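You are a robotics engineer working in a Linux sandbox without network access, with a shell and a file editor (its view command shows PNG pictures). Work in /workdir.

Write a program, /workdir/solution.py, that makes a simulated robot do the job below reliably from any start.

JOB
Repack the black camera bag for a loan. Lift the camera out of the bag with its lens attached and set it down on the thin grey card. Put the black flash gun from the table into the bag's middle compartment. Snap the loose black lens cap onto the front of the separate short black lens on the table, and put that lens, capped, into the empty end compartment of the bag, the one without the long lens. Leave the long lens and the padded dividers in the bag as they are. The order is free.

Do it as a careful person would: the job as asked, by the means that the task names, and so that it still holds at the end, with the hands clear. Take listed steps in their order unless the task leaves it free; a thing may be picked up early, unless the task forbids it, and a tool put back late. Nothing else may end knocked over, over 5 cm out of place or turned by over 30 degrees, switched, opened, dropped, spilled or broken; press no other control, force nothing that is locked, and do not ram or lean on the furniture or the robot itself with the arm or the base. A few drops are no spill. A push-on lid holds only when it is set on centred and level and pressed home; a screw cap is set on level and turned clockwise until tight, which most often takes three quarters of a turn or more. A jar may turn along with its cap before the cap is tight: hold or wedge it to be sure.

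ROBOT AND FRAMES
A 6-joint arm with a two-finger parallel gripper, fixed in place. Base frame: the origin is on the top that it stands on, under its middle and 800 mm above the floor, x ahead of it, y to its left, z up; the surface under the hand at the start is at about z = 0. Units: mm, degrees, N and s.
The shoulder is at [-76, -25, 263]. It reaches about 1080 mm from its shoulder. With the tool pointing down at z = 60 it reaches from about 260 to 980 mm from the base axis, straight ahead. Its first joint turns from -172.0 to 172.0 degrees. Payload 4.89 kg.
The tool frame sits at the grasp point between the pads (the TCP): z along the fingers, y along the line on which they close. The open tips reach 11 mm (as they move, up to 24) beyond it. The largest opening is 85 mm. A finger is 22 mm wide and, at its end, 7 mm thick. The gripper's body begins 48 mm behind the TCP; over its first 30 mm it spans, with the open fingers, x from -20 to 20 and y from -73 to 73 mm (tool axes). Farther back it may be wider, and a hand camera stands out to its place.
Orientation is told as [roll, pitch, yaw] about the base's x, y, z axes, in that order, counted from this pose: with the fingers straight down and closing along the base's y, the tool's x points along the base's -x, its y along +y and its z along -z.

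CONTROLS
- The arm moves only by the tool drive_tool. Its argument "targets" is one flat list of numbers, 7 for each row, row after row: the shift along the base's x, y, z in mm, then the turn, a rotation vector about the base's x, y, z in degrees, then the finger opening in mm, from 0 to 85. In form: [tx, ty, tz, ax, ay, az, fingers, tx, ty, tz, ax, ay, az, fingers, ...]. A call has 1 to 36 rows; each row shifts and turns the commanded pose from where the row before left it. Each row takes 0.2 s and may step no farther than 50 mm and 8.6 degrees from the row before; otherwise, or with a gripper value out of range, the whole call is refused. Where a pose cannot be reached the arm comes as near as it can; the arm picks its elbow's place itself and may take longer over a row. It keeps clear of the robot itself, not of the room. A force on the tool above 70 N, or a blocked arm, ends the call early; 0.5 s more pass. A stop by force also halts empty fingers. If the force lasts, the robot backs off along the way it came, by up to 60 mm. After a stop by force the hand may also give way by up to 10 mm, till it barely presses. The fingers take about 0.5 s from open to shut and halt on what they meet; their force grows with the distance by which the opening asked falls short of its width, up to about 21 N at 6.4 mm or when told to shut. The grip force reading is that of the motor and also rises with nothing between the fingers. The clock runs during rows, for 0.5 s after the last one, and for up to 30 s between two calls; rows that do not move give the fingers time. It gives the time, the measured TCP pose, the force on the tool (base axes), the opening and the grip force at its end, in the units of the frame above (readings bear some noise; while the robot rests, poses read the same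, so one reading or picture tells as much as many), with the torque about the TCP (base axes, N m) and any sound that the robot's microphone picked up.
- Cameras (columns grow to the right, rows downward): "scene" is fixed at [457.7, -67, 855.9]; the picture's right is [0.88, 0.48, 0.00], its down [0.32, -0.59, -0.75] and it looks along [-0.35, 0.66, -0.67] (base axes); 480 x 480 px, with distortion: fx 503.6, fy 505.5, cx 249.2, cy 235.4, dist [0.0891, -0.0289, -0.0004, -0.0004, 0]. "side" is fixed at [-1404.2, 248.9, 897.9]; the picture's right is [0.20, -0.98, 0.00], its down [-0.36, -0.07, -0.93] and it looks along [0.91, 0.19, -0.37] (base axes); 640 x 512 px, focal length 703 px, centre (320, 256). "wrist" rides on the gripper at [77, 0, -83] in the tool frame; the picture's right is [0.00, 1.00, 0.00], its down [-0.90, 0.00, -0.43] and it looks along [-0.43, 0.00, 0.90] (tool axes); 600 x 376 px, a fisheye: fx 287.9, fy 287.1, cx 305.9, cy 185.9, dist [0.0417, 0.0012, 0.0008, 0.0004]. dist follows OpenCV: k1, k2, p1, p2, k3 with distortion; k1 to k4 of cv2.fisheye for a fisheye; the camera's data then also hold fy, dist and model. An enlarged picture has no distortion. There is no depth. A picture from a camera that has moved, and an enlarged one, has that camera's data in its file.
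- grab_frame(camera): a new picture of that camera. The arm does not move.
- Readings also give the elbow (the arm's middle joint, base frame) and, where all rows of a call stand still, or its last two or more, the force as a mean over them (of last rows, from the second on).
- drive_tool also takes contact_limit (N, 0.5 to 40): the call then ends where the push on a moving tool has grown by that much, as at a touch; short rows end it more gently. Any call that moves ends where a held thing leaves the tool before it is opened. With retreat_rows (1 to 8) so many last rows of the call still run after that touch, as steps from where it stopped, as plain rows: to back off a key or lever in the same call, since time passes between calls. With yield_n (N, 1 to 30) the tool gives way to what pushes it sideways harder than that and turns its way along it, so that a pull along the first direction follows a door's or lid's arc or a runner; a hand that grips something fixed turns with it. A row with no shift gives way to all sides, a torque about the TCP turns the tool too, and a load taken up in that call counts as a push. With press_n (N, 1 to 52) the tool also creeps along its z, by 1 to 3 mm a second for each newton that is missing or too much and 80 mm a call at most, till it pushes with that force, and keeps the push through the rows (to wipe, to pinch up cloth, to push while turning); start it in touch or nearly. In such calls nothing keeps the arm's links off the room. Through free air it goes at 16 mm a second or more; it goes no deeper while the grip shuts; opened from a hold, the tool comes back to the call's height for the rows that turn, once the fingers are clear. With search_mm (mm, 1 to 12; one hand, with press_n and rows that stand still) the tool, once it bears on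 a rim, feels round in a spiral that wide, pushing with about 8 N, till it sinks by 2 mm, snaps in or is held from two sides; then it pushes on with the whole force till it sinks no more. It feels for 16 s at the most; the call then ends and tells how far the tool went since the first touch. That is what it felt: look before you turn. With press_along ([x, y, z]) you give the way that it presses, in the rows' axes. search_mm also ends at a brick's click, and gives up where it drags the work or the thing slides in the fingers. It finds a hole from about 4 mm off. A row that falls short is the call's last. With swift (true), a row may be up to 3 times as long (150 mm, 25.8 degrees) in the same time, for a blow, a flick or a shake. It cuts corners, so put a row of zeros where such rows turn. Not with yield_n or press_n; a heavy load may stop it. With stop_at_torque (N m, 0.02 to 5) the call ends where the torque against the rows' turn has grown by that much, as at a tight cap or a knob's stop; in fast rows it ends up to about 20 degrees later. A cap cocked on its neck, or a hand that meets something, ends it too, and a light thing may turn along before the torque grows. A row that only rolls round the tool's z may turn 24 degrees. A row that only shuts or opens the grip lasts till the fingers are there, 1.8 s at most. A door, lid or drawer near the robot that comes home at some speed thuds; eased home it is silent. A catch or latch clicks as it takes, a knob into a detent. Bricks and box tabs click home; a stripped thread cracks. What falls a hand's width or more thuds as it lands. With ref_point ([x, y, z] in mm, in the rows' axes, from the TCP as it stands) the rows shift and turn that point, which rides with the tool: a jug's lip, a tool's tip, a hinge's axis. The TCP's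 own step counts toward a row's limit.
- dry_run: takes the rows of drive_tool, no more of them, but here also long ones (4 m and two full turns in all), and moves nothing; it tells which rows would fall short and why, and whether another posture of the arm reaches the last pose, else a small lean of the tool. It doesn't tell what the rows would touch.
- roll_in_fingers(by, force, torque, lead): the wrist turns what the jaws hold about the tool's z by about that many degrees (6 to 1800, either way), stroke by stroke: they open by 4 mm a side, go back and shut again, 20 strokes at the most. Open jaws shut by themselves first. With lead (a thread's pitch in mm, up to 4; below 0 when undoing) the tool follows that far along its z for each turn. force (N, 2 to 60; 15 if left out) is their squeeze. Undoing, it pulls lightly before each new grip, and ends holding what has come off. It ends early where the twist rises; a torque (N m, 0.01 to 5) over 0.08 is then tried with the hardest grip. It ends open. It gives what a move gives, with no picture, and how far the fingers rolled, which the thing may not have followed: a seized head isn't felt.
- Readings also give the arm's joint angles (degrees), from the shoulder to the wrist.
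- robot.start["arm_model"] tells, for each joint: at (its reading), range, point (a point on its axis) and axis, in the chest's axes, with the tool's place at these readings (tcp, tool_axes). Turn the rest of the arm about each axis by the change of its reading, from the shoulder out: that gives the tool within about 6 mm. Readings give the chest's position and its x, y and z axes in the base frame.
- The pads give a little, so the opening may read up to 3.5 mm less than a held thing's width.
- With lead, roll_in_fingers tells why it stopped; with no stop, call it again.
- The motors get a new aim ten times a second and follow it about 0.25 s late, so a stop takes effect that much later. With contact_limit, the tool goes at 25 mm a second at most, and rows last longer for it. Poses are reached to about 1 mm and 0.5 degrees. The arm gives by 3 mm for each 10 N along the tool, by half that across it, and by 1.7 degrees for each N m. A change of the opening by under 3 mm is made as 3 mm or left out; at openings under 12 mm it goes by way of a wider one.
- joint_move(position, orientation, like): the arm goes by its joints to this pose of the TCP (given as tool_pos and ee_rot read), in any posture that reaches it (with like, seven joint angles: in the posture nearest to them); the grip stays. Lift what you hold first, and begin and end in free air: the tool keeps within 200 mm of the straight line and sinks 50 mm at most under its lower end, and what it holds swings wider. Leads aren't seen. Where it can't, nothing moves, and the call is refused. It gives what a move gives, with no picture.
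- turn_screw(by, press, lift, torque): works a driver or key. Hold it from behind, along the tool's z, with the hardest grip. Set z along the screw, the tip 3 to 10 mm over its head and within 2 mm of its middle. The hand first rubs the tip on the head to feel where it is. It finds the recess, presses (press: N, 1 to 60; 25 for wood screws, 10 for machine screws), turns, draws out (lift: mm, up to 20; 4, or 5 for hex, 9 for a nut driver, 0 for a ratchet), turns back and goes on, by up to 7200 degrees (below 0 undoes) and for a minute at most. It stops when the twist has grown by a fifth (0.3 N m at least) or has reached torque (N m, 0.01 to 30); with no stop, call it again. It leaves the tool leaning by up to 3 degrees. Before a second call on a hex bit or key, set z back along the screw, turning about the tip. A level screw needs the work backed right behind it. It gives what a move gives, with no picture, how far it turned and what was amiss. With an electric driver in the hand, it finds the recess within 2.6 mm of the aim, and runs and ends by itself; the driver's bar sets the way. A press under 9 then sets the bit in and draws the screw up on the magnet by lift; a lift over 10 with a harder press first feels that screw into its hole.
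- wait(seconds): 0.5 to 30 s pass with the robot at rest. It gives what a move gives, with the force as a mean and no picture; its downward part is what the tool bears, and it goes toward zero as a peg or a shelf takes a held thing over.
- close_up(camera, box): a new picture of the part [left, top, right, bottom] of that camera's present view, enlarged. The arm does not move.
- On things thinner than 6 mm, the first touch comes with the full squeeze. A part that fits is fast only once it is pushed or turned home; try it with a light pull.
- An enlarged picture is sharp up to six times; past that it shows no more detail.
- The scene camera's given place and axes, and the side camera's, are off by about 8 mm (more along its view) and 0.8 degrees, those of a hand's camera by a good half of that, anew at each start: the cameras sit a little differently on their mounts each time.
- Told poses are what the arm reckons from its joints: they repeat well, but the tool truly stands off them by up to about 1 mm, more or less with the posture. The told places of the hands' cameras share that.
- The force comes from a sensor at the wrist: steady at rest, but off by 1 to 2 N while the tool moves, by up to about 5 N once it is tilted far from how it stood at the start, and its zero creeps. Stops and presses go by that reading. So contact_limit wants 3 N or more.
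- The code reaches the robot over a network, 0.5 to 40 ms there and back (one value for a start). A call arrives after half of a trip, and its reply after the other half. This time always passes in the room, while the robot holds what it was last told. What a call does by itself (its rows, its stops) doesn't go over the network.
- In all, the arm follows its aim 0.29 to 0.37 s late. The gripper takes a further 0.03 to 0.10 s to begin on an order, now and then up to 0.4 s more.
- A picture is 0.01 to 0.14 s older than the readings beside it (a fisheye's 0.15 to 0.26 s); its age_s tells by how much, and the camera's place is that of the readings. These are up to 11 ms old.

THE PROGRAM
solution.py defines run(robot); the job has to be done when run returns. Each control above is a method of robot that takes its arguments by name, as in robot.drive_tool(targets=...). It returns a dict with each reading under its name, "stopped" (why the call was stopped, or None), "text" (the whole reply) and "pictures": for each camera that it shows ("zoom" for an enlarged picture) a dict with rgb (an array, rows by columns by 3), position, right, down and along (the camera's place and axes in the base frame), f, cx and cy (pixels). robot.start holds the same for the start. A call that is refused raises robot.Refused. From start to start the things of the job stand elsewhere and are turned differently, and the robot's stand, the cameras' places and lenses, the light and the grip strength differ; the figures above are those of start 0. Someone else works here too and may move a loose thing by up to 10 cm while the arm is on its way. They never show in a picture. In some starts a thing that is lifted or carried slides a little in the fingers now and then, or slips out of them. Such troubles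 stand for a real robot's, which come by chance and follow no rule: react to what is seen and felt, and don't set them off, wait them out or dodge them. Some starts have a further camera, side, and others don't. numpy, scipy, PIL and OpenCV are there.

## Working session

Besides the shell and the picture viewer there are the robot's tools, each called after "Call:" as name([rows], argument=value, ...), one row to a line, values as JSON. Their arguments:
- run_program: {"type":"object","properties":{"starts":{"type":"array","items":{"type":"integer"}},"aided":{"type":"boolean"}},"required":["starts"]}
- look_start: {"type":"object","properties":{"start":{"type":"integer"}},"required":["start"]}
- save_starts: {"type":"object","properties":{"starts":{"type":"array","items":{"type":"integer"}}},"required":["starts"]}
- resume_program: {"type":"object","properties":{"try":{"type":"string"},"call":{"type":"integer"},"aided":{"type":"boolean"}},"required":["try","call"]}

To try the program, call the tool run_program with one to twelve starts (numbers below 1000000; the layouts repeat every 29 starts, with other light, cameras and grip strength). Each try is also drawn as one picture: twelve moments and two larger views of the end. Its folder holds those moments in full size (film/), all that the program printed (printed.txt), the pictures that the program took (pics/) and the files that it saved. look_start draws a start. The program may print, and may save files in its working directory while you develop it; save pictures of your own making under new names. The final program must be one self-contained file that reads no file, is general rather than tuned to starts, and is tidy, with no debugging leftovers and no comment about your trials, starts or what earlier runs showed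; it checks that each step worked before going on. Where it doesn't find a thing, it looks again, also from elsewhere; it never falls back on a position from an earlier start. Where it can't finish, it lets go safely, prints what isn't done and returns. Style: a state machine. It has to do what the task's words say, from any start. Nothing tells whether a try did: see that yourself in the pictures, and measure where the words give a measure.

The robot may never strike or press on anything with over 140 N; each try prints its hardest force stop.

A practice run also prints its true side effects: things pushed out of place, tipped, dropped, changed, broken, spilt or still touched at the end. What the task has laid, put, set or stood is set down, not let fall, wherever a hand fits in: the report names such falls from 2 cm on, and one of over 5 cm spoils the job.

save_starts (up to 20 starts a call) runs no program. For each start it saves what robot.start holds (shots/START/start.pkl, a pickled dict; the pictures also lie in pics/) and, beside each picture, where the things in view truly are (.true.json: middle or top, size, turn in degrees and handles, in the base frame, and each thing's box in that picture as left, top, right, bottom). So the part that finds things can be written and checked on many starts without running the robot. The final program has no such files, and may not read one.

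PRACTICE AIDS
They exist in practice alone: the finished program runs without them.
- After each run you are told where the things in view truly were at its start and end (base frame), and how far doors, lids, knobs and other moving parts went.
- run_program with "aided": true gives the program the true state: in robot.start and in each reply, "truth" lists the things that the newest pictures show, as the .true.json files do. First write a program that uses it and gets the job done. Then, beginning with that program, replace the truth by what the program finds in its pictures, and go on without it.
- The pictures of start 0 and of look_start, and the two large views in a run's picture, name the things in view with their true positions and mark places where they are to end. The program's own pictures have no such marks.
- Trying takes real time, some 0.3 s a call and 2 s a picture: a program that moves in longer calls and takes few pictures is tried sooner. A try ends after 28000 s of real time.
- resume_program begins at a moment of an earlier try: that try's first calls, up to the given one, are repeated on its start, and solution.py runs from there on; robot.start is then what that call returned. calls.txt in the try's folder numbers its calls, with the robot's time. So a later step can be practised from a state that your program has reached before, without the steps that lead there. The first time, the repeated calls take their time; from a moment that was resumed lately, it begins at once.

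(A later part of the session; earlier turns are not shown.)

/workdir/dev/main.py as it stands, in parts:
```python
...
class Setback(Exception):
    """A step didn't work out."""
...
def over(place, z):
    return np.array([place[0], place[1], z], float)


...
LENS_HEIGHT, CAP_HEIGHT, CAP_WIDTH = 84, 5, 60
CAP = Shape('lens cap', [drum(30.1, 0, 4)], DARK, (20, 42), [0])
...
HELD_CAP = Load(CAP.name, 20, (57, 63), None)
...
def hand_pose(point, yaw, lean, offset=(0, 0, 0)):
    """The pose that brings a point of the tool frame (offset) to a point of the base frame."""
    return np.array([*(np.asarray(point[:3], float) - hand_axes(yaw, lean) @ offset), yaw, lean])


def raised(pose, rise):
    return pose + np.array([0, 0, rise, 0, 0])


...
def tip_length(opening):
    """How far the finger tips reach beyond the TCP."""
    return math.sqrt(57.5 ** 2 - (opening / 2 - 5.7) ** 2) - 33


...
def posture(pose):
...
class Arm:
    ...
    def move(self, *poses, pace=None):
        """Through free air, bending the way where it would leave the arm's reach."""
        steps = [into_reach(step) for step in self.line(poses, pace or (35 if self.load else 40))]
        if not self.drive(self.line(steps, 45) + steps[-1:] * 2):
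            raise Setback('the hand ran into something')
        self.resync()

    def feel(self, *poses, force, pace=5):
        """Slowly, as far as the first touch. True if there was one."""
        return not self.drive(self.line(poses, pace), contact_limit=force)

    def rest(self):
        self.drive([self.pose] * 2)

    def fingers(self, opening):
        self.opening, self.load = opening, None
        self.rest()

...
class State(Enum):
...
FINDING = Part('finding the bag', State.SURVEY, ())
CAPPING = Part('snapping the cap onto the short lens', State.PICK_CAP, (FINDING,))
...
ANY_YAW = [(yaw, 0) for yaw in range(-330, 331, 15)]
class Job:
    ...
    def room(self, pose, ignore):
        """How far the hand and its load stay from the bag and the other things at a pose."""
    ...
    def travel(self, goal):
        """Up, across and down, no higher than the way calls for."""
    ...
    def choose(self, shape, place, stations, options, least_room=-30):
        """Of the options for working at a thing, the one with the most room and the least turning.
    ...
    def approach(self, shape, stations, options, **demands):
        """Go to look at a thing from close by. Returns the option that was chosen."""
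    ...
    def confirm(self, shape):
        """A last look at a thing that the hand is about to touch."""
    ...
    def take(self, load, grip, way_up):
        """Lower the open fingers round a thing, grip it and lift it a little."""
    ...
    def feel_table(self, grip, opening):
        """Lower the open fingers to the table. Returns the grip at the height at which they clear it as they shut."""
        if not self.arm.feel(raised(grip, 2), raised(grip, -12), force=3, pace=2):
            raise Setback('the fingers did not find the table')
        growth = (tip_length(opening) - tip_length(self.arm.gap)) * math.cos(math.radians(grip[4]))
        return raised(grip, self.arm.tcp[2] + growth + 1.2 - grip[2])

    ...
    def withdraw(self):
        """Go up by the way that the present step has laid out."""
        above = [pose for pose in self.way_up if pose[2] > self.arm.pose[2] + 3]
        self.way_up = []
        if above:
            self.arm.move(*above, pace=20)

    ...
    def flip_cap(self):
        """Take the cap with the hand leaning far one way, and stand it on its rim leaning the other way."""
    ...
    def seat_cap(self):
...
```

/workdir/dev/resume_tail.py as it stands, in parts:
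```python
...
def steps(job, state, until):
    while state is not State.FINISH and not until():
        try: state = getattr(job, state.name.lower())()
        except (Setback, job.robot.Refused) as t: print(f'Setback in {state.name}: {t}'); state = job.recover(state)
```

```bash
cd /workdir; sed -n 800,1160p dev/main.py; cat dev/tail.py; cat dev/resume_tail.py; cat dev/tv.sh
```

```text
        raise Setback('the bag is nowhere to be seen')

    def look_into_bag(self):
        return self.find_bag(bearing(self.bag))

    def is_stowed(self, shape, compartment):
        """Look into the bag. True if the thing has been lifted and its compartment is now filled."""
        view = self.look_into_bag()
        if shape.name not in self.lifted:
            return False
        middle = placed((*np.mean(compartment[:2], axis=1), compartment[2]), self.bag)
        return shows_detail(self.eyes.enlarge(view, middle, 100), self.bag, compartment)

    def take(self, load, grip, way_up):
        """Lower the open fingers round a thing, grip it and lift it a little."""
        self.way_up = way_up
        if self.arm.feel(grip, force=5) and self.arm.tcp[2] > grip[2] + 5:
            raise Setback(f'the fingers met something beside the {load.name}')
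        self.arm.grip(load)
        self.eyes.forget(load.name)
        self.lifted.add(load.name)
        self.way_back = [*way_up[::-1], raised(grip, -10)]
        width = self.arm.gap
        self.arm.move(raised(grip, 30), pace=10)
        if abs(self.arm.gap - width) > 3:
            raise Setback(f'the {load.name} slid in the fingers')

    def feel_table(self, grip, opening):
        """Lower the open fingers to the table. Returns the grip at the height at which they clear it as they shut."""
        if not self.arm.feel(raised(grip, 2), raised(grip, -12), force=3, pace=2):
            raise Setback('the fingers did not find the table')
        growth = (tip_length(opening) - tip_length(self.arm.gap)) * math.cos(math.radians(grip[4]))
        return raised(grip, self.arm.tcp[2] + growth + 1.2 - grip[2])

    def touch_cap(self):
        """Bring the shut fingers down on the cap where it lies on the lens."""
        self.way_up = [raised(self.cap_top, 38)]
        self.arm.fingers(SHUT)
        self.arm.move(raised(self.cap_top, 12))
        if not self.arm.feel(raised(self.cap_top, -4), force=3, pace=2):
            raise Setback('the lens cap is not on the lens')

    def withdraw(self):
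        """Go up by the way that the present step has laid out."""
        above = [pose for pose in self.way_up if pose[2] > self.arm.pose[2] + 3]
        self.way_up = []
        if above:
            self.arm.move(*above, pace=20)

    def let_go(self):
        """Set a held thing down where it came from, and get the hand clear."""
        if self.arm.load:
            if apart(self.arm.pose, self.way_back[-1]) > 15:
                self.withdraw()
                self.travel(self.way_back[0])
            self.way_up = self.way_back[::-1]
            self.arm.feel(*(pose for pose in self.way_back if pose[2] < self.arm.pose[2]), force=5)
        if self.arm.opening == SHUT and self.arm.gap > 5:
            self.arm.fingers(min(OPEN, self.arm.gap + 10))
        self.withdraw()
        self.arm.fingers(OPEN)

    # -- the states

    def next_part(self):
        for part in PARTS:
            if part not in self.done and self.setbacks[part] < TRIES and self.done.issuperset(part.needs):
                self.part = part
                return part.first
        return State.FINISH

    def part_done(self):
        self.done.add(self.part)
        return State.NEXT_PART

    def survey(self):
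        scene = self.robot.start['pictures']['scene']
        origin, along = np.array(scene['position']), np.array(scene['along'])
        self.find_bag(bearing(origin - along * origin[2] / along[2]) - 15)
        small = [shape for shape in (CAP, LENS) if shape.name in self.eyes.places or self.search(shape)]
        if small:
            middle = np.mean([self.eyes.places[shape.name] for shape in small], axis=0)
            for turn in (-110, 70):
                self.look_down(over(middle, 440), turn)
                self.eyes.look()
        return self.part_done()

    def pick_cap(self):
        def stations(place, option):
            return (hand_pose(over(place, 205), option[0], 0, WRIST_CAMERA - (10, 0, 0)),
                    hand_pose(over(place, 1), option[0], 0, (0, 0, tip_length(CAP_WIDTH))))

        self.eyes.shapes[LENS.name] = LENS
        self.arm.fingers(72)
        option = self.approach(CAP, stations, ANY_YAW)
        if not shows_detail(self.eyes.last, self.eyes.places[CAP.name], CAP_LABEL):
            return State.FLIP_CAP
        grip = stations(self.eyes.places[CAP.name], option)[1]
        self.way_up = [raised(grip, 100)]
        self.arm.move(raised(grip, 100), raised(grip, 85))
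        if self.arm.feel(raised(grip, 5), force=5):
            raise Setback('the fingers met something beside the lens cap')
        self.arm.rest()
        grip = stations(self.confirm(CAP), option)[1]
        self.take(HELD_CAP, self.feel_table(grip, CAP_WIDTH), self.way_up)
        return State.SEAT_CAP

    def flip_cap(self):
        """Take the cap with the hand leaning far one way, and stand it on its rim leaning the other way."""
        def stations(place, option):
            corner = (-10, 0, tip_length(CAP_WIDTH) - 1.5)
            grip, stand = (hand_pose(over(place, z), option[0], lean, corner) for z, lean in ((2.5, 60), (27, -47)))
            return raised(grip, 80), grip, stand

        self.setbacks[self.part] += 1
        option = self.approach(CAP, stations, ANY_YAW, least_room=0)
        look, grip, _ = stations(self.eyes.places[CAP.name], option)
        self.way_up = [look]
        if self.arm.feel(raised(grip, 6), force=5):
            raise Setback('the fingers met something beside the lens cap')
        self.arm.rest()
        _, grip, stand = stations(self.confirm(CAP), option)
        self.take(HELD_CAP, self.feel_table(grip, CAP_WIDTH), [look])
        self.arm.move(raised(stand, 30))
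        self.way_up = [raised(stand, 120)]
        self.arm.feel(stand, force=3, pace=3)
        self.arm.fingers(76)
        self.withdraw()
        return State.NEXT_PART

    def seat_cap(self):
        def stations(place, option):
            return (hand_pose(over(place, LENS_HEIGHT + 150), option[0], 0, WRIST_CAMERA - (10, 0, 0)),
                    hand_pose(over(place, LENS_HEIGHT + HELD_CAP.hang), option[0], 0))

        option = self.approach(LENS, stations, ANY_YAW)
        tcp, tool = self.arm.tcp, self.arm.tool
        cap = fit(self.eyes.last, CAP, [*(tcp + tool @ (0, 0, HELD_CAP.hang)), 0])
        offset = (cap.place[:3] - tcp) @ tool
        self.dev('in hand', offset, cap[1:])
        if cap.support < 0.5 or abs(offset[2] - HELD_CAP.hang) > 5:
            raise Setback('the lens cap is askew in the fingers')
        seat = hand_pose(over(self.eyes.places[LENS.name], LENS_HEIGHT), option[0], 0, offset)
        self.way_up = [raised(seat, 45)]
        self.arm.move(raised(seat, 25), raised(seat, 7))
        if not self.arm.feel(raised(seat, -5), force=3, pace=1.5):
            raise Setback('the lens cap did not meet the lens')
        self.dev('on lens', self.arm.tcp - seat[:3])
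        self.arm.fingers(76)
        self.withdraw()
        return State.CHECK_CAP

    def check_cap(self):
        """Look at the lens from close above: the cap may lie on it truly, jut out over it, or have fallen off."""
        def stations(place, option):
            top = hand_pose(over(place, LENS_HEIGHT + CAP_HEIGHT), option[0], 0, (0, 0, tip_length(SHUT)))
            return raised(top, 38), top

        self.eyes.shapes[LENS.name] = CAPPED_LENS
        guess = self.eyes.last_known[LENS.name]
        option = self.choose(LENS, guess, stations, ANY_YAW)
        self.travel(stations(guess, option)[0])
        view = self.eyes.look()
        lens, self.overhang = fit_capped_lens(view, guess)
        self.dev('overhang', self.overhang, (lens.support,))
        if CAP.name in self.eyes.places or lens.support < 0.6:
            raise Setback('the lens cap is not seen on the lens')
        self.eyes.note(view, CAPPED_LENS, lens)
        self.cap_top = stations(self.eyes.places[LENS.name], option)[1]
        self.touch_cap()
        return State.CENTRE_CAP if self.overhang > 3 else State.PRESS_CAP

    def centre_cap(self):
        """The cap is as wide as the barrel: closing the fingers on both, two ways, lines them up."""
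        def stations(place, option):
            top = np.array([*self.cap_top[:3], option[0], 0])
            return raised(top, 38), raised(top, -22)

        self.withdraw()
        self.arm.fingers(OPEN)
        lens = self.eyes.last_known[LENS.name]
        aside = np.r_[np.clip(self.overhang - 7, 0, 10) * spin(lens[3])[:, 0], 0, 0]
        self.overhang = 0
        for turn, shift in ((90, aside), (0, 0)):
            options = [(nearest_turn(lens[3], 0) + turn + 180 * half, 0) for half in range(-3, 3)]
            above, beside = stations(lens, self.choose(LENS, lens, stations, options))
            self.way_up = [above]
            self.arm.move(above + shift, raised(beside, 25) + shift)
            if self.arm.feel(beside + shift, beside, force=4, pace=3):
                raise Setback('the fingers met something beside the short lens')
            self.arm.fingers(SHUT)
            self.dev('squeeze', self.arm.gap)
            self.arm.fingers(OPEN)
            self.withdraw()
        self.cap_top[3] = above[3]
        self.touch_cap()
        return State.PRESS_CAP

    def press_cap(self):
        for force in (12, 24, 36, 50):
            if 'snap' not in self.arm.heard:
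                self.arm.press(force)
                self.dev(force)
        self.arm.resync()
        self.withdraw()
        self.arm.fingers(OPEN)
        if 'snap' not in self.arm.heard:
            raise Setback('the lens cap did not snap on')
        return self.part_done()

    def lift_camera(self):
        view = self.look_into_bag()
        expected = placed(CAMERA_DOT, self.bag)
        dot = orange_dot(self.eyes.enlarge(view, expected, 45), expected[2])
        if dot is None or apart(dot, expected) > 25:
            raise Setback('the camera is not seen in its compartment')
        shift = np.r_[(dot - expected) @ spin(self.bag[3]), 0, 0]
        self.dev('dot', shift[:2], 'bag', self.bag)
        grip, *way = self.in_bag(CAMERA_GRIP + shift, *CAMERA_WAY_OUT)
        self.arm.fingers(77)
        self.way_up = way
        self.arm.move(raised(grip, 135), raised(grip, 40))
        self.take(HELD_CAMERA, grip, [raised(grip, 60), *way])
        self.withdraw()
        return State.SET_CAMERA

    def set_camera(self):
        def stations(place, option):
            yaw = nearest_turn(place[3] + option[0], bearing(place) - 10)
            rest = hand_pose(over(place, HELD_CAMERA.hang), yaw, 0, (0, 15, 0))
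            return hand_pose(over(place, 340), yaw, 0, WRIST_CAMERA - (0, -15, 0)), rest

        options = [(side + skew, abs(skew) / 2) for side in (90, 270) for skew in range(-75, 91, 15)]
        option = self.approach(CARD, stations, options)
        rest = stations(self.eyes.places[CARD.name], option)[1]
        self.way_up = [raised(rest, 120)]
        self.arm.move(raised(rest, 120), raised(rest, 30))
        rest = stations(self.confirm(CARD), option)[1]
        if not self.arm.feel(raised(rest, -15), force=5, pace=3):
            raise Setback('the camera did not meet the card')
        self.dev('on card', self.arm.tcp - rest[:3])
        self.arm.fingers(OPEN)
        self.camera_out = np.array([*rest[:2], 0, rest[3]])
        self.withdraw()
        return State.CHECK_CAMERA

    def check_camera(self):
        expected = placed(HELD_CAMERA_DOT, self.camera_out)
        for turn in (0, 40, -40):
            self.travel(into_reach(unwound([*over(self.camera_out, 245), self.camera_out[3] + turn, 0])))
            dot = orange_dot(self.eyes.enlarge(self.eyes.look(), expected, 60), expected[2])
            self.dev('dot out', dot is not None and (dot - expected) @ spin(self.camera_out[3]))
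            if dot is not None and apart(dot, expected) < 20:
                del self.eyes.shapes[CARD.name]
                return self.part_done()
        raise Setback('the camera is not seen on the card')

    def check_lens(self):
        if not self.is_stowed(LENS, END_COMPARTMENT):
            return State.PICK_LENS
        del self.eyes.shapes[LENS.name]
        return self.part_done()

    def pick_lens(self):
        def stations(place, option):
            grip = hand_pose(over(place, 56), option[0], LENS_WAY_IN[-1][4], (0, 0, 19))
            return raised(grip, 95), grip

        option = self.approach(LENS, stations, ANY_YAW)
        self.arm.move(raised(stations(self.eyes.places[LENS.name], option)[1], 42))
        look, grip = stations(self.confirm(LENS), option)
        self.take(HELD_LENS, grip, [look])
        return State.STOW_LENS

    def stow_lens(self):
        way = self.in_bag(*LENS_WAY_IN)
        self.way_up = []
        self.travel(way[0])
        self.way_up = way[::-1]
        if self.arm.feel(*way[1:], force=14):
            if self.arm.tcp[2] > way[-1][2] + 16:
                raise Setback('the short lens was held up on its way into the bag')
        elif not self.arm.feel(raised(way[-1], -35), force=6, pace=2):
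            raise Setback('the short lens did not meet the floor of the bag')
        self.dev('lens down', self.arm.tcp - way[-1][:3])
        self.arm.fingers(75)
        self.arm.move(*(pose for pose in way[:2:-1] if pose[2] > self.arm.pose[2]), pace=6)
        self.withdraw()
        self.arm.fingers(OPEN)
        return State.CHECK_LENS

    def check_flash(self):
        return self.part_done() if self.is_stowed(FLASH, MIDDLE_COMPARTMENT) else State.PICK_FLASH

    def pick_flash(self):
        def stations(place, option):
            grip = unwound(hand_pose(placed((-4, 0, 45), place), place[3] + 180, option[0], (0, 0, 23)))
            return backed_off(grip, 110), grip

        option = self.approach(FLASH, stations, [(25, 0)])
        self.arm.fingers(62)
        self.arm.move(backed_off(stations(self.eyes.places[FLASH.name], option)[1], 35))
        grip = stations(self.confirm(FLASH), option)[1]
        self.take(HELD_FLASH, grip, [raised(grip, 70)])
        return State.STOW_FLASH

    def stow_flash(self):
        way = self.in_bag(*FLASH_WAY_IN)
        self.way_up = []
        self.travel(way[0])
        self.way_up = way[::-1]
        if self.arm.feel(*way[1:], force=10):
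            raise Setback('the flash gun was held up on its way into the bag')
        if not self.arm.feel(raised(way[-1], -60), force=4, pace=2.5):
            raise Setback('the flash gun did not meet the floor of the bag')
        self.dev('flash down', self.arm.tcp - way[-1][:3])
        self.arm.fingers(44)
        self.way_up = [backed_off(self.arm.pose, 45), *way[1::-1]]
        self.withdraw()
        self.arm.fingers(OPEN)
        return State.CHECK_FLASH

    def recover(self, state):
        """Get clear after a setback in a state. Returns the state to go on with."""
        self.setbacks[self.part] += 1
        for _ in range(3):
            try:
                self.arm.resync()
                self.let_go()
                break
            except (Setback, self.robot.Refused) as trouble:
                print(f'While letting go: {trouble}')
        if self.arm.lost:
            self.eyes.last_known.update([self.arm.lost])
            self.arm.lost = None
        cap_unseen = CAP.name not in self.eyes.places and CAP.name in self.lifted and LENS.name in self.eyes.last_known
        if self.part is CAPPING and self.setbacks[CAPPING] < TRIES and cap_unseen and state is not State.CHECK_CAP:
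            return State.CENTRE_CAP if state is State.PRESS_CAP else State.CHECK_CAP
        return State.NEXT_PART

    def run(self):
        state = State.NEXT_PART
        while state is not State.FINISH:
            try:
                state = getattr(self, state.name.lower())()
            except (Setback, self.robot.Refused) as trouble:
                print(f'Setback in {state.name}: {trouble}')
                state = self.recover(state)
        undone = [part.words for part in PARTS if part not in self.done]
        print('Not done: ' + '; '.join(undone) if undone else 'The bag is repacked.')


def run(robot):
    Job(robot).run()


import pickle, traceback
class Spy:
    def __init__(s, robot): s.r = robot; s.start = robot.start; s.Refused = robot.Refused; s.log = []; s.job = None; s.calls = []; s.truth = {}
    def __getattr__(s, name):
        def call(**kw):
            r = getattr(s.r, name)(**kw)
            for t in r.get('truth', []): s.truth[t['name']] = t
            f = [fr.name for fr in traceback.extract_stack() if fr.name.upper() in State.__members__ or fr.name == 'recover']
            tag = f[-1] if f else ''
            if r.get('pictures'):
                pic = list(r['pictures'].values())[0]; a = s.job.arm
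                s.log.append(dict(tag=f'{len(s.calls)+1} {tag}', pic=pic, pos=a.tcp, rot=a.tool, opening=a.gap, load=a.load and a.load.name, truth=dict(s.truth), mount=s.job.eyes.mount.copy(), places=dict(s.job.eyes.places), bag=s.job.bag))
                s.calls.append(f'{len(s.calls)+1} {tag} {name}')
            else:
                ex = [l[:110] for l in r['text'].split('\n') if not l.startswith(('time_s','tool_pos','ee_rot','contact_force','torque','opening','grip_force','joint angles','elbow','chest','joints allow'))]
                s.calls.append(f"{len(s.calls)+1} {tag} t={r.get('time_s')} n={len(kw.get('targets', []))//7} { {k: v for k, v in kw.items() if k != 'targets'} } p={r.get('tool_pos')} r={r.get('ee_rot')} F={r.get('contact_force')} w={r.get('opening')} {ex}")
            return r
        return call
def _dev(self, *values): print(*[np.round(v, 1 + isinstance(v, tuple)).tolist() if isinstance(v, (np.ndarray, tuple)) else v for v in values], end='; ')
Job.dev = _dev
def run(robot):
    spy = Spy(robot); job = spy.job = Job(spy)
    try: job.run()
    except Exception: print(traceback.format_exc()[-700:])
    print('heard', job.arm.heard.replace('heard: ', ' '))
    pickle.dump(spy.log, open('log.pkl', 'wb')); open('trace.txt', 'w').write('\n'.join(spy.calls)+'\n')
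def run(robot):
    spy = Spy(robot); job = spy.job = Job(spy)
    job.eyes.mount[:] = MOUNT; job.bag = np.array(BAG, float); job.arm.opening = job.arm.gap
    for k, p in KNOWN.items(): job.eyes.places[k] = job.eyes.last_known[k] = np.array(p, float)
    job.eyes.calibrate = lambda: None
    job.done = set(DONE); 
    try: script(job)
    except Exception: print(traceback.format_exc()[-700:])
    print('heard', job.arm.heard.replace('heard: ', ' '))
    pickle.dump(spy.log, open('log.pkl', 'wb')); open('trace.txt', 'w').write('\n'.join(spy.calls)+'\n')
def steps(job, state, until):
    while state is not State.FINISH and not until():
        try: state = getattr(job, state.name.lower())()
        except (Setback, job.robot.Refused) as t: print(f'Setback in {state.name}: {t}'); state = job.recover(state)
#!/bin/bash
# tv.sh run from to
sed -n "$2,$3p" runs/$1/trace.txt | sed -E "s/'mean force: \[[^]]*\]',? ?//; s/the force on the tool changed by as much as was asked; the commanded pose now lies on[^']*/touch/; s/ \{\}//; s/ \[\]$//; s/'contact_limit'/cl/" | cut -c1-${4:-200}
```

```bash
cd /workdir; ls runs | tail -20; sed -n 35,60p runs/018_start12/calls.txt | cut -c1-150; dev/tv.sh 018_start12 30 56 220
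```

```text
012_start0
013_start0
014_start0
015_start1
015_start10
015_start13
015_start14
015_start2
015_start7
016_start1
017_start1
018_start11
018_start12
018_start3
018_start4
018_start5
018_start6
018_start8
018_start9
019_start3
35 79.5 s drive_tool
36 80.5 s drive_tool
37 80.5 s grab_frame
38 82.8 s drive_tool
39 83.7 s drive_tool
40 84.9 s drive_tool
41 86.8 s drive_tool
42 90.8 s drive_tool
43 90.8 s grab_frame
44 97.7 s drive_tool
45 97.7 s grab_frame
46 105.2 s drive_tool
47 105.2 s grab_frame
48 109.2 s drive_tool
49 110.3 s drive_tool
50 111.5 s drive_tool
51 114.4 s drive_tool
52 114.4 s grab_frame
53 121.0 s drive_tool
54 121.0 s grab_frame
55 122.9 s drive_tool
56 127.0 s drive_tool
57 128.0 s drive_tool
58 128.0 s grab_frame
59 130.1 s drive_tool
60 131.0 s drive_tool
30 pick_cap t=67.8 n=21 p=[223.1, 642.7, 504.4] r=[0.1, 10.3, -8.5] F=[0.3, 1.1, 0.6] w=72.0
31 pick_cap grab_frame
32 pick_cap t=73.4 n=20 p=[137.2, 400.0, 123.0] r=[0.0, -0.1, 0.0] F=[0.2, 1.2, -0.4] w=72.0
33 pick_cap grab_frame
34 pick_cap t=75.5 n=5 p=[70.9, 399.9, 105.2] r=[0.0, 0.0, 0.0] F=[-0.8, 0.7, 0.1] w=72.0
35 pick_cap t=79.5 n=17 {cl: 5} p=[70.5, 399.8, 25.0] r=[-0.1, 0.0, 0.0] F=[-0.2, 1.0, -0.4] w=72.0
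36 pick_cap t=80.5 n=2 p=[70.5, 399.9, 25.1] r=[0.0, 0.0, 0.0] F=[-0.3, 1.5, -0.7] w=72.0
37 pick_cap grab_frame
38 pick_cap t=82.8 n=10 {cl: 3} p=[73.8, 398.6, 16.0] r=[0.0, 0.0, 0.0] F=[0.2, 1.0, 0.3] w=72.0 ['stopped in row 8: touch']
39 pick_cap t=83.7 n=1 {cl: 5} p=[72.3, 399.0, 20.5] r=[0.0, -0.1, 0.0] F=[-0.3, 1.2, -1.4] w=72.0
40 pick_cap t=84.9 n=2 p=[72.4, 399.2, 20.9] r=[0.0, -0.1, 0.0] F=[-0.3, 1.6, 2.7] w=60.0
41 pick_cap t=86.8 n=6 p=[72.3, 398.8, 50.7] r=[0.0, -0.1, 0.0] F=[-0.6, 1.1, -1.2] w=60.0
42 seat_cap t=90.8 n=17 p=[289.4, 397.2, 150.7] r=[0.0, 0.2, 0.0] F=[-0.5, 1.3, -0.6] w=60.0
43 seat_cap grab_frame
44 seat_cap t=97.7 n=29 p=[223.6, 641.9, 504.8] r=[-0.1, 10.0, -9.0] F=[0.2, 1.0, 0.1] w=59.7
45 seat_cap grab_frame
46 seat_cap t=105.2 n=29 p=[286.3, 379.9, 150.9] r=[0.2, -0.2, -15.1] F=[-1.0, 1.8, 0.0] w=59.1
47 seat_cap grab_frame
48 seat_cap t=109.2 n=29 p=[286.6, 380.8, 474.7] r=[-0.2, 0.0, -15.1] F=[-0.1, 1.3, -0.9] w=0.0 ['heard: thud', 'stopped in row 14: the held thing left the tool; the commanded pose is now the measured one']
49 recover t=110.3 n=2 p=[286.5, 380.7, 474.8] r=[-0.2, 0.0, -15.1] F=[0.0, 1.4, -0.8] w=85.2
50 pick_cap t=111.5 n=2 p=[286.5, 380.7, 474.8] r=[-0.2, 0.0, -15.0] F=[-0.2, 1.1, -1.0] w=72.0
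51 pick_cap t=114.4 n=11 p=[223.2, 642.0, 505.2] r=[0.2, 9.9, -9.0] F=[0.5, 0.6, -0.3] w=72.0
52 pick_cap grab_frame
53 pick_cap t=121.0 n=24 p=[313.9, 247.7, 122.3] r=[-0.4, 0.1, -30.1] F=[-0.6, 0.7, 0.2] w=72.0
54 pick_cap grab_frame
55 pick_cap t=122.9 n=5 p=[254.5, 280.5, 105.2] r=[0.1, 0.0, -30.1] F=[0.0, 1.4, 0.2] w=72.0
56 pick_cap t=127.0 n=17 {cl: 5} p=[255.0, 280.6, 25.4] r=[0.0, 0.0, -29.6] F=[-0.4, 1.3, -0.4] w=72.0
```

```bash
cd /workdir; cat > dev/s_flip.py <<'EOF'
MOUNT=[4.7,-0.5,7.2,-0.2,-0.5,0.2]; BAG=[309.9,805.9,0,0.3]
KNOWN={'lens cap':[255,281,0,0],'short lens':[221,396,0,0]}; DONE=[FINDING]
def script(job):
    job.lifted.add(CAP.name)
    steps(job, State.NEXT_PART, lambda: CAPPING in job.done or job.setbacks[CAPPING] >= 5)
EOF
cat dev/main.py dev/tail.py dev/resume_tail.py dev/s_flip.py > solution.py
```

```text
(no output)
```

Call:
resume_program(try="018_start12", call=49, aided=true)

```text
start 12: the program ran to its end; ended at 125 s after 12 calls; force stops 0; side effects: prime lens cap tipped; picture: runs/020_start12/film.png
truly, at the start (base frame, mm): reflex camera middle [267.0, 805.0, 74.0], turned -139.0 degrees; grey card middle [73.0, 566.0, 1.0], turned 2.0 degrees; flash gun middle [2.0, 917.0, 30.0], turned -56.0 degrees; fixed telephoto lens middle [221.0, 396.0, 42.0], turned -84.0 degrees
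truly, at the end (base frame, mm): 
truly, parts that move: card door turns from 0 (shut) to 120 (open) degrees: -0 at the start, -0 to -0 on the way, -0 at the end; battery door turns from 0 (shut) to 110 (open) degrees: 0 at the start, 0 to 0 on the way, 0 at the end; zoom ring turns from 0 (shut) to 70 (open) degrees: 0 at the start, 0 to 0 on the way, 0 at the end; zoom sleeve slides from 0 (shut) to -30 (open) mm: -0 at the start, -0 to -0 on the way, -0 at the end; focus ring turns from 0 (shut) to 150 (open) degrees: 0 at the start, 0 to 0 on the way, 0 at the end; fixed telephoto aperture ring turns from 0 (shut) to 45 (open) degrees: 0 at the start, 0 to 0 on the way, 0 at the end
Setback in FLIP_CAP: the hand cannot get at the lens cap
Setback in FLIP_CAP: the hand cannot get at the lens cap
Setback in FLIP_CAP: the hand cannot get at the lens cap
heard
```

```bash
cd /workdir; cat > dev/tz.py <<'EOF'
import sys; sys.path.insert(0,'dev')
from main import *
class R: pass
job = Job.__new__(Job); job.bag=np.array([309.9,805.9,0,0.3]); job.camera_out=None
job.arm=R(); job.arm.load=None; job.eyes=R(); job.eyes.places={'short lens':np.array([221,396,0,0.])}
def stations(place, option):
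    corner = (-10, 0, tip_length(CAP_WIDTH) - 1.5)
    grip, stand = (hand_pose(over(place, z), option[0], lean, corner) for z, lean in ((2.5, 60), (27, -47)))
    return raised(grip, 80), grip, stand
for place in ([255,281,0,0],[72,399,0,0]):
  print(place)
  for o in ANY_YAW[10:35]:
    ps=stations(np.array(place,float),o)
    print(o[0],[tuple(int(v) for v in posture(p)) for p in ps],[int(job.room(p,'lens cap')) for p in ps])
EOF
python3 dev/tz.py
```

```text
[255, 281, 0, 0]
-180 [(0, 229, 164), (0, 229, 84), (0, 193, 267)] [9, 6, 39]
-165 [(-1, 204, 142), (-1, 204, 62), (0, 187, 269)] [24, 24, 29]
-150 [(-1, 183, 134), (-1, 183, 54), (0, 180, 269)] [33, 33, 11]
-135 [(-1, 136, 158), (-1, 136, 78), (0, 174, 269)] [40, 40, -4]
-120 [(-1, 64, 257), (-1, 64, 177), (0, 167, 268)] [49, 49, -11]
-105 [(-1, 55, 269), (-1, 55, 189), (0, 160, 265)] [58, 58, -7]
-90 [(-1, 48, 277), (-1, 48, 197), (0, 152, 261)] [68, 68, -10]
-75 [(-1, 40, 287), (-1, 40, 207), (0, 143, 255)] [78, 78, -30]
-60 [(0, 32, 294), (0, 32, 214), (0, 131, 245)] [70, 70, -15]
-45 [(0, 25, 299), (0, 25, 219), (0, 116, 229)] [60, 60, -4]
-30 [(0, 19, 302), (0, 19, 222), (0, 98, 207)] [51, 51, -12]
-15 [(0, 14, 304), (0, 14, 224), (0, 75, 179)] [41, 41, -6]
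0 [(0, 9, 306), (0, 9, 226), (-1, 51, 151)] [34, 34, 7]
15 [(0, 5, 307), (0, 5, 227), (-1, 28, 132)] [27, 27, 26]
30 [(0, 0, 307), (0, 0, 227), (-1, 3, 123)] [9, 9, 38]
45 [(0, -3, 307), (0, -3, 227), (-1, -28, 132)] [9, -4, 47]
60 [(0, -8, 306), (0, -8, 226), (-1, -71, 173)] [9, -9, 58]
75 [(0, -13, 305), (0, -13, 225), (-1, -96, 205)] [3, -5, 68]
90 [(0, -19, 302), (0, -19, 222), (-1, -112, 224)] [2, -36, 79]
105 [(0, -27, 297), (0, -27, 217), (-1, -124, 238)] [6, -49, 88]
120 [(0, -37, 290), (0, -37, 210), (0, -135, 248)] [6, -39, 81]
135 [(0, -51, 275), (0, -51, 195), (0, -144, 256)] [6, -11, 70]
150 [(0, -71, 247), (0, -71, 167), (0, -152, 261)] [9, -9, 60]
165 [(0, -100, 204), (0, -100, 124), (0, -159, 265)] [9, -5, 49]
180 [(0, -130, 164), (0, -130, 84), (0, -166, 267)] [9, 6, 39]
[72, 399, 0, 0]
-180 [(0, 289, 250), (0, 289, 170), (0, 214, 257)] [106, 106, -51]
-165 [(0, 261, 207), (0, 261, 127), (0, 205, 262)] [97, 97, -14]
-150 [(0, 231, 167), (0, 231, 87), (0, 197, 266)] [87, 87, 0]
-135 [(0, 208, 144), (0, 208, 64), (0, 190, 268)] [77, 77, -17]
-120 [(-1, 190, 135), (-1, 190, 55), (0, 183, 269)] [68, 68, -2]
-105 [(-1, 171, 135), (-1, 171, 55), (0, 177, 269)] [62, 62, 26]
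-90 [(-1, 147, 148), (-1, 147, 68), (0, 170, 268)] [49, 49, 53]
-75 [(-1, 113, 186), (-1, 113, 106), (0, 162, 266)] [33, 33, 67]
-60 [(-1, 82, 232), (-1, 82, 152), (0, 154, 262)] [22, 22, 77]
-45 [(0, 59, 265), (0, 59, 185), (0, 145, 256)] [19, 19, 87]
-30 [(0, 44, 283), (0, 44, 203), (0, 133, 246)] [19, -6, 98]
-15 [(0, 33, 293), (0, 33, 213), (0, 118, 231)] [6, -39, 108]
0 [(0, 24, 299), (0, 24, 219), (0, 100, 209)] [6, -39, 116]
15 [(0, 18, 303), (0, 18, 223), (0, 78, 182)] [6, -37, 107]
30 [(0, 12, 305), (0, 12, 225), (0, 55, 154)] [-6, -6, 96]
45 [(0, 7, 306), (0, 7, 226), (0, 32, 135)] [-40, -40, 86]
60 [(0, 2, 307), (0, 2, 227), (-1, 12, 125)] [-22, -22, 75]
75 [(0, -2, 307), (0, -2, 227), (-1, -9, 124)] [13, 13, 66]
90 [(0, -6, 306), (0, -6, 226), (-1, -34, 136)] [52, 52, 50]
105 [(0, -12, 305), (0, -12, 225), (-1, -61, 161)] [63, 63, 33]
120 [(0, -18, 303), (0, -18, 223), (-1, -86, 192)] [70, 70, 21]
135 [(0, -25, 298), (0, -25, 218), (0, -106, 217)] [78, 78, 17]
150 [(0, -35, 291), (0, -35, 211), (0, -122, 236)] [88, 88, 0]
165 [(0, -49, 277), (0, -49, 197), (0, -135, 248)] [98, 98, -20]
180 [(0, -70, 250), (0, -70, 170), (0, -145, 257)] [106, 106, -51]
```

```bash
cd /workdir; python3 - <<'EOF'
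import re
s=open('dev/main.py').read()
a=s.index('    def flip_cap(self):'); b=s.index('    def seat_cap(self):')
new='''    def flip_cap(self):
        """Take the cap with the hand leaning far one way, and stand it on its rim leaning the other way."""
        def leaning(place, yaw, z, lean):
            pose = hand_pose(over(place, z), yaw, lean, (-10, 0, tip_length(CAP_WIDTH) - 1.5))
            return hand_pose(over(place, 160), yaw, 0), raised(pose, 90), pose

        def lying(place, option):
            return leaning(place, option[0], 2.5, 60)

        def standing(place, option):
            return leaning(place, option[0], 27, -47)

        self.setbacks[self.part] += 1
        option = self.approach(CAP, lying, ANY_YAW, least_room=0)
        place = self.eyes.places[CAP.name]
        upright, above, grip = lying(place, option)
        turned, over_stand, stand = standing(place, self.choose(CAP, place, standing, ANY_YAW, least_room=0))
        self.way_up = [above, upright]
        self.arm.move(above)
        if self.arm.feel(raised(grip, 6), force=5):
            raise Setback('the fingers met something beside the lens cap')
        self.arm.rest()
        grip = lying(self.confirm(CAP), option)[2]
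        self.take(HELD_CAP, self.feel_table(grip, CAP_WIDTH), self.way_up)
        self.withdraw()
        self.travel(turned)
        self.way_up = [over_stand, turned]
        self.arm.move(over_stand, raised(stand, 15))
        self.arm.feel(stand, force=3, pace=3)
        self.arm.fingers(76)
        self.withdraw()
        return State.NEXT_PART

'''
open('dev/main.py','w').write(s[:a]+new+s[b:])
EOF
cat dev/main.py dev/tail.py dev/resume_tail.py dev/s_flip.py > solution.py
```

```text
(no output)
```

Call:
resume_program(try="018_start12", call=49, aided=true)

```text
start 12: the program ran to its end; ended at 199 s after 47 calls; force stops 0; side effects: none; picture: runs/021_start12/film.png
truly, at the start (base frame, mm): reflex camera middle [267.0, 805.0, 74.0], turned -139.0 degrees; grey card middle [73.0, 566.0, 1.0], turned 2.0 degrees; flash gun middle [2.0, 917.0, 30.0], turned -56.0 degrees; fixed telephoto lens middle [221.0, 396.0, 42.0], turned -84.0 degrees
truly, at the end (base frame, mm): reflex camera middle [267.0, 805.0, 74.0], turned -139.0 degrees; grey card middle [73.0, 566.0, 1.0], turned 2.0 degrees; flash gun middle [2.0, 917.0, 30.0], turned -56.0 degrees; fixed telephoto lens middle [221.0, 396.0, 42.0], turned -84.0 degrees; fifty-five millimetre lens cap middle [221.0, 396.0, 87.0], turned -167.0 degrees; focus ring middle [221.0, 396.0, 51.0], turned to 0.0 degrees (shut 0.0, open 150.0); fixed telephoto aperture ring middle [221.0, 396.0, 13.0], turned to 0.0 degrees (shut 0.0, open 45.0); zip pull middle [290.0, 560.0, 49.0], turned -91.0 degrees; zip pull middle [212.0, 620.0, 60.0], turned -169.0 degrees; zip pull middle [341.0, 593.0, 231.0], turned -84.0 degrees; zip pull middle [416.0, 641.0, 205.0], turned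 -70.0 degrees; camera battery middle [356.0, 124.0, 7.0], turned -82.0 degrees; battery door middle [268.0, 764.0, 115.0], turned to 0.0 degrees (shut 0.0, open 110.0); right padded divider middle [324.0, 758.0, 78.0], turned -90.0 degrees; card door middle [244.0, 797.0, 136.0], turned to -0.0 degrees (shut 0.0, open 120.0); memory card middle [336.0, 27.0, 1.0], turned -100.0 degrees
truly, parts that move: focus ring turns from 0 (shut) to 150 (open) degrees: 0 at the start, 0 to 0 on the way, 0 at the end; fixed telephoto aperture ring turns from 0 (shut) to 45 (open) degrees: 0 at the start, 0 to 0 on the way, 0 at the end; battery door turns from 0 (shut) to 110 (open) degrees: 0 at the start, 0 to 0 on the way, 0 at the end; card door turns from 0 (shut) to 120 (open) degrees: -0 at the start, -0 to -0 on the way, -0 at the end
in hand [0.4, 0.2, 19.9] [0.54, 0.77]; on lens [-0.1, -0.3, 2.0]; overhang 0 [0.85]; 12; 24; heard  snap
```

```bash
cd /workdir; dev/tv.sh 021_start12 1 47 190
```

```text
1 pick_cap t=111.3 n=2 p=[286.3, 380.6, 474.9] r=[0.2, -0.2, -15.1] F=[0.2, 0.9, -1.0] w=72.0
2 pick_cap t=115.2 n=16 p=[312.9, 247.3, 121.9] r=[0.2, 0.0, -30.0] F=[-0.3, 1.9, 0.1] w=72.0
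3 pick_cap grab_frame
4 flip_cap t=117.2 n=6 p=[255.3, 281.2, 160.1] r=[0.2, 0.0, -30.0] F=[0.1, 1.2, -1.5] w=72.0
5 flip_cap grab_frame
6 flip_cap t=120.4 n=11 p=[263.4, 276.0, 110.1] r=[-0.4, 60.0, -30.0] F=[-0.8, 1.5, 2.4] w=72.0
7 flip_cap t=124.4 n=17 {cl: 5} p=[263.3, 276.0, 26.6] r=[0.6, 60.0, -29.7] F=[-0.1, 1.4, 2.6] w=72.0
8 flip_cap t=125.5 n=2 p=[263.3, 276.0, 26.7] r=[0.6, 59.9, -29.6] F=[0.1, 1.6, 2.9] w=72.0
9 flip_cap grab_frame
10 flip_cap t=128.1 n=10 {cl: 3} p=[264.2, 275.0, 17.4] r=[0.5, 59.9, -29.8] F=[-0.1, 1.6, 2.9] w=72.0 ['stopped in row 8: touch']
11 flip_cap t=128.9 n=1 {cl: 5} p=[263.4, 275.8, 20.5] r=[-0.5, 60.0, -30.6] F=[-1.2, 1.8, 2.1] w=72.0
12 flip_cap t=130.8 n=2 p=[263.6, 275.7, 20.6] r=[-0.5, 60.0, -30.6] F=[-1.2, 2.1, 1.8] w=59.1
13 flip_cap t=132.5 n=5 p=[263.5, 275.7, 50.3] r=[-0.5, 60.0, -30.6] F=[-0.4, 2.2, 2.1] w=59.1
14 flip_cap t=135.9 n=14 p=[254.8, 281.3, 160.5] r=[-0.4, 0.0, -29.9] F=[-0.4, 0.6, -0.7] w=59.1
15 flip_cap t=141.8 n=26 p=[254.5, 281.0, 160.2] r=[0.2, 0.1, 120.1] F=[-0.9, 0.9, -0.6] w=59.1
16 flip_cap t=144.8 n=12 p=[264.3, 264.6, 46.3] r=[0.3, -46.9, 119.8] F=[-2.2, 1.1, 1.5] w=59.1
17 flip_cap t=146.6 n=5 {cl: 3} p=[263.7, 264.1, 34.2] r=[-0.4, -47.2, 120.3] F=[-2.0, 1.8, 2.9] w=59.1 ['stopped in row 5: touch']
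18 flip_cap t=147.7 n=2 p=[263.8, 264.0, 34.1] r=[0.3, -47.0, 119.8] F=[-2.4, 1.7, 1.6] w=75.9
19 flip_cap t=151.1 n=14 p=[255.4, 280.7, 159.7] r=[0.0, 0.0, 119.8] F=[0.0, 1.1, -0.5] w=75.9
20 pick_cap t=152.2 n=2 p=[255.4, 280.7, 159.7] r=[0.0, 0.0, 119.8] F=[-0.1, 1.3, -0.7] w=72.0
21 pick_cap t=155.0 n=11 p=[231.3, 332.1, 350.4] r=[0.2, 15.0, 119.8] F=[0.5, 1.5, -1.4] w=72.0
22 pick_cap grab_frame
23 pick_cap t=160.1 n=20 p=[309.7, 306.0, 121.8] r=[-0.2, 0.1, 45.2] F=[-0.4, 1.3, -0.7] w=72.0
24 pick_cap grab_frame
25 pick_cap t=162.0 n=5 p=[261.6, 258.8, 105.4] r=[-0.2, 0.1, 44.8] F=[-0.3, 1.1, 0.5] w=72.0
26 pick_cap t=166.0 n=17 {cl: 5} p=[262.0, 258.6, 24.9] r=[0.3, 0.1, 44.8] F=[-0.3, 1.3, -0.6] w=72.0
27 pick_cap t=167.1 n=2 p=[261.9, 258.6, 24.9] r=[0.3, 0.1, 44.8] F=[-0.2, 1.0, -0.9] w=72.0
28 pick_cap grab_frame
29 pick_cap t=169.1 n=9 {cl: 3} p=[261.9, 258.7, 16.1] r=[0.3, 0.1, 44.8] F=[-1.1, 1.4, 0.8] w=72.0 ['stopped in row 7: touch']
30 pick_cap t=170.0 n=1 {cl: 5} p=[262.7, 259.6, 20.2] r=[0.3, 0.1, 45.3] F=[-0.6, 0.5, -0.5] w=72.0
31 pick_cap t=171.9 n=2 p=[262.9, 259.6, 20.6] r=[0.0, -0.2, 45.3] F=[0.0, 1.5, -1.1] w=59.1
32 pick_cap t=173.5 n=5 p=[262.5, 259.2, 50.7] r=[0.0, -0.2, 45.3] F=[-0.3, 0.9, -1.6] w=59.1
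33 seat_cap t=178.8 n=23 p=[268.5, 444.1, 150.2] r=[0.0, 0.1, 44.8] F=[-0.9, 1.4, 0.0] w=59.1
34 seat_cap grab_frame
35 seat_cap t=180.8 n=5 p=[221.3, 396.9, 111.4] r=[0.0, -0.3, 45.3] F=[0.2, 0.4, 0.0] w=59.1
36 seat_cap t=182.4 n=9 {cl: 3} p=[221.4, 396.9, 105.9] r=[0.0, -0.2, 45.3] F=[0.6, 1.8, 0.1] w=59.1 ['stopped in row 6: touch']
37 seat_cap t=183.7 n=2 p=[221.3, 396.9, 105.9] r=[0.0, -0.2, 45.3] F=[0.2, 1.4, -0.6] w=75.6
38 seat_cap t=185.3 n=5 p=[221.6, 397.1, 149.2] r=[0.0, 0.2, 44.8] F=[0.1, 0.9, -0.7] w=75.6
39 check_cap t=187.0 n=5 p=[221.8, 397.1, 150.2] r=[0.0, 0.2, 44.8] F=[0.0, 1.1, -1.0] w=75.6
40 check_cap grab_frame
41 check_cap t=188.7 n=2 p=[221.5, 397.4, 150.6] r=[0.0, 0.2, 44.8] F=[-0.5, 0.5, -0.3] w=0.0
42 check_cap t=190.0 n=3 p=[220.3, 397.7, 125.6] r=[0.0, -0.3, 45.3] F=[-0.1, 0.7, -0.3] w=0.0
43 check_cap t=192.2 n=9 {cl: 3} p=[221.2, 397.3, 114.6] r=[0.0, 0.2, 44.8] F=[-0.1, 1.0, 0.6] w=0.0 ['stopped in row 9: touch']
44 press_cap t=193.8 n=5 {'press_n': 12} p=[221.5, 397.7, 114.3] r=[0.0, 0.0, 44.8] F=[-0.5, 0.9, 10.7] w=0.0
45 press_cap t=195.5 n=5 {'press_n': 24} p=[221.2, 397.5, 113.5] r=[0.0, 0.0, 44.8] F=[-3.0, -2.4, 25.6] w=0.0 ['heard: snap']
46 press_cap t=196.9 n=4 p=[221.1, 396.5, 142.2] r=[0.0, 0.2, 45.3] F=[-0.8, 1.1, -1.1] w=0.0
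47 press_cap t=198.6 n=2 p=[221.1, 396.5, 142.2] r=[0.0, 0.2, 45.3] F=[-0.3, 1.1, -1.0] w=85.2
```

View /workdir/runs/021_start12/film.png

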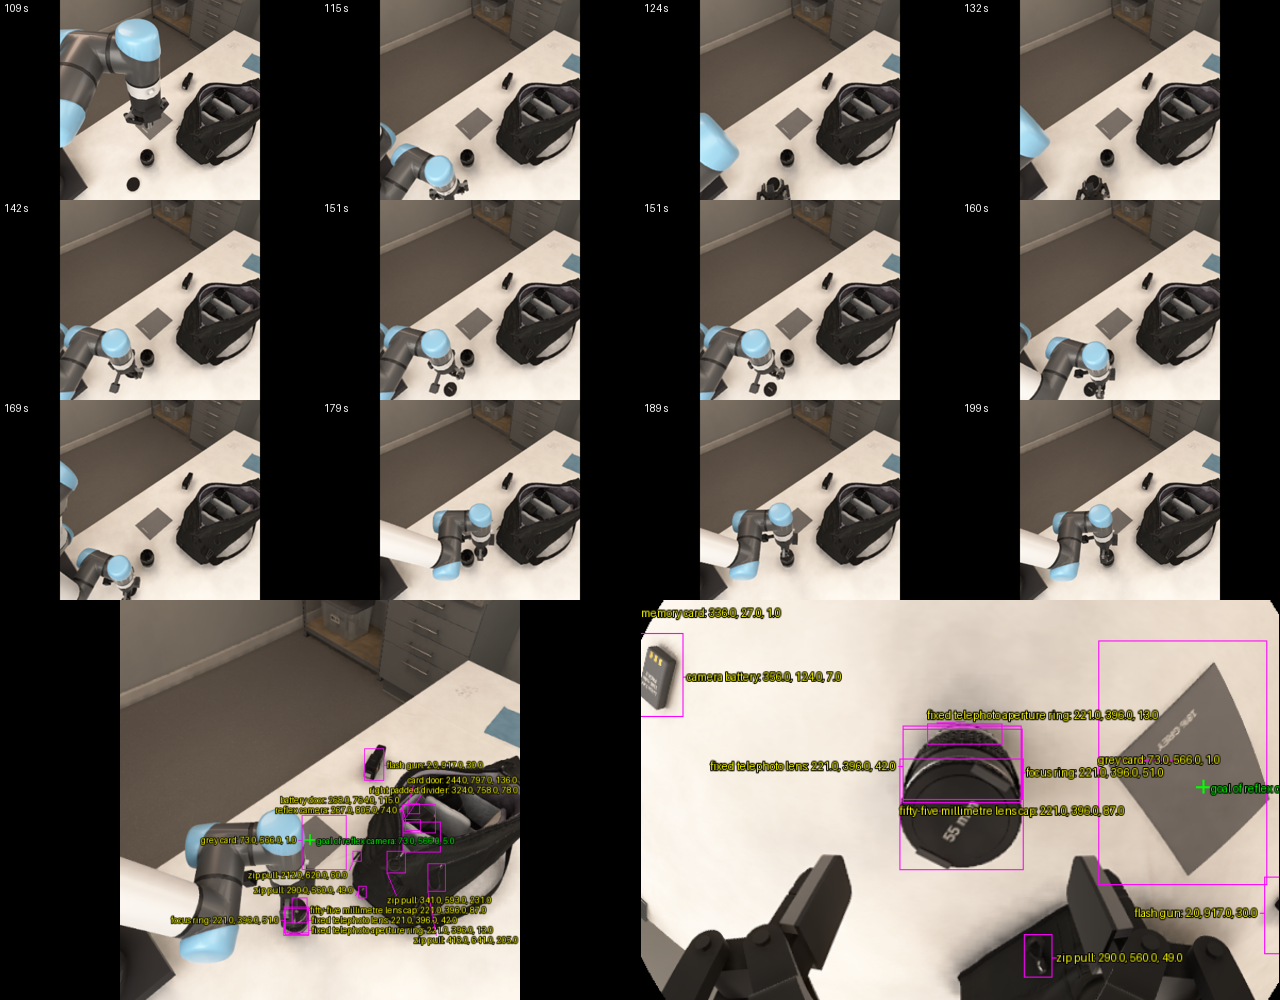

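```bash
cd /workdir; cat dev/main.py dev/tail.py > solution.py
```

```text
(no output)
```

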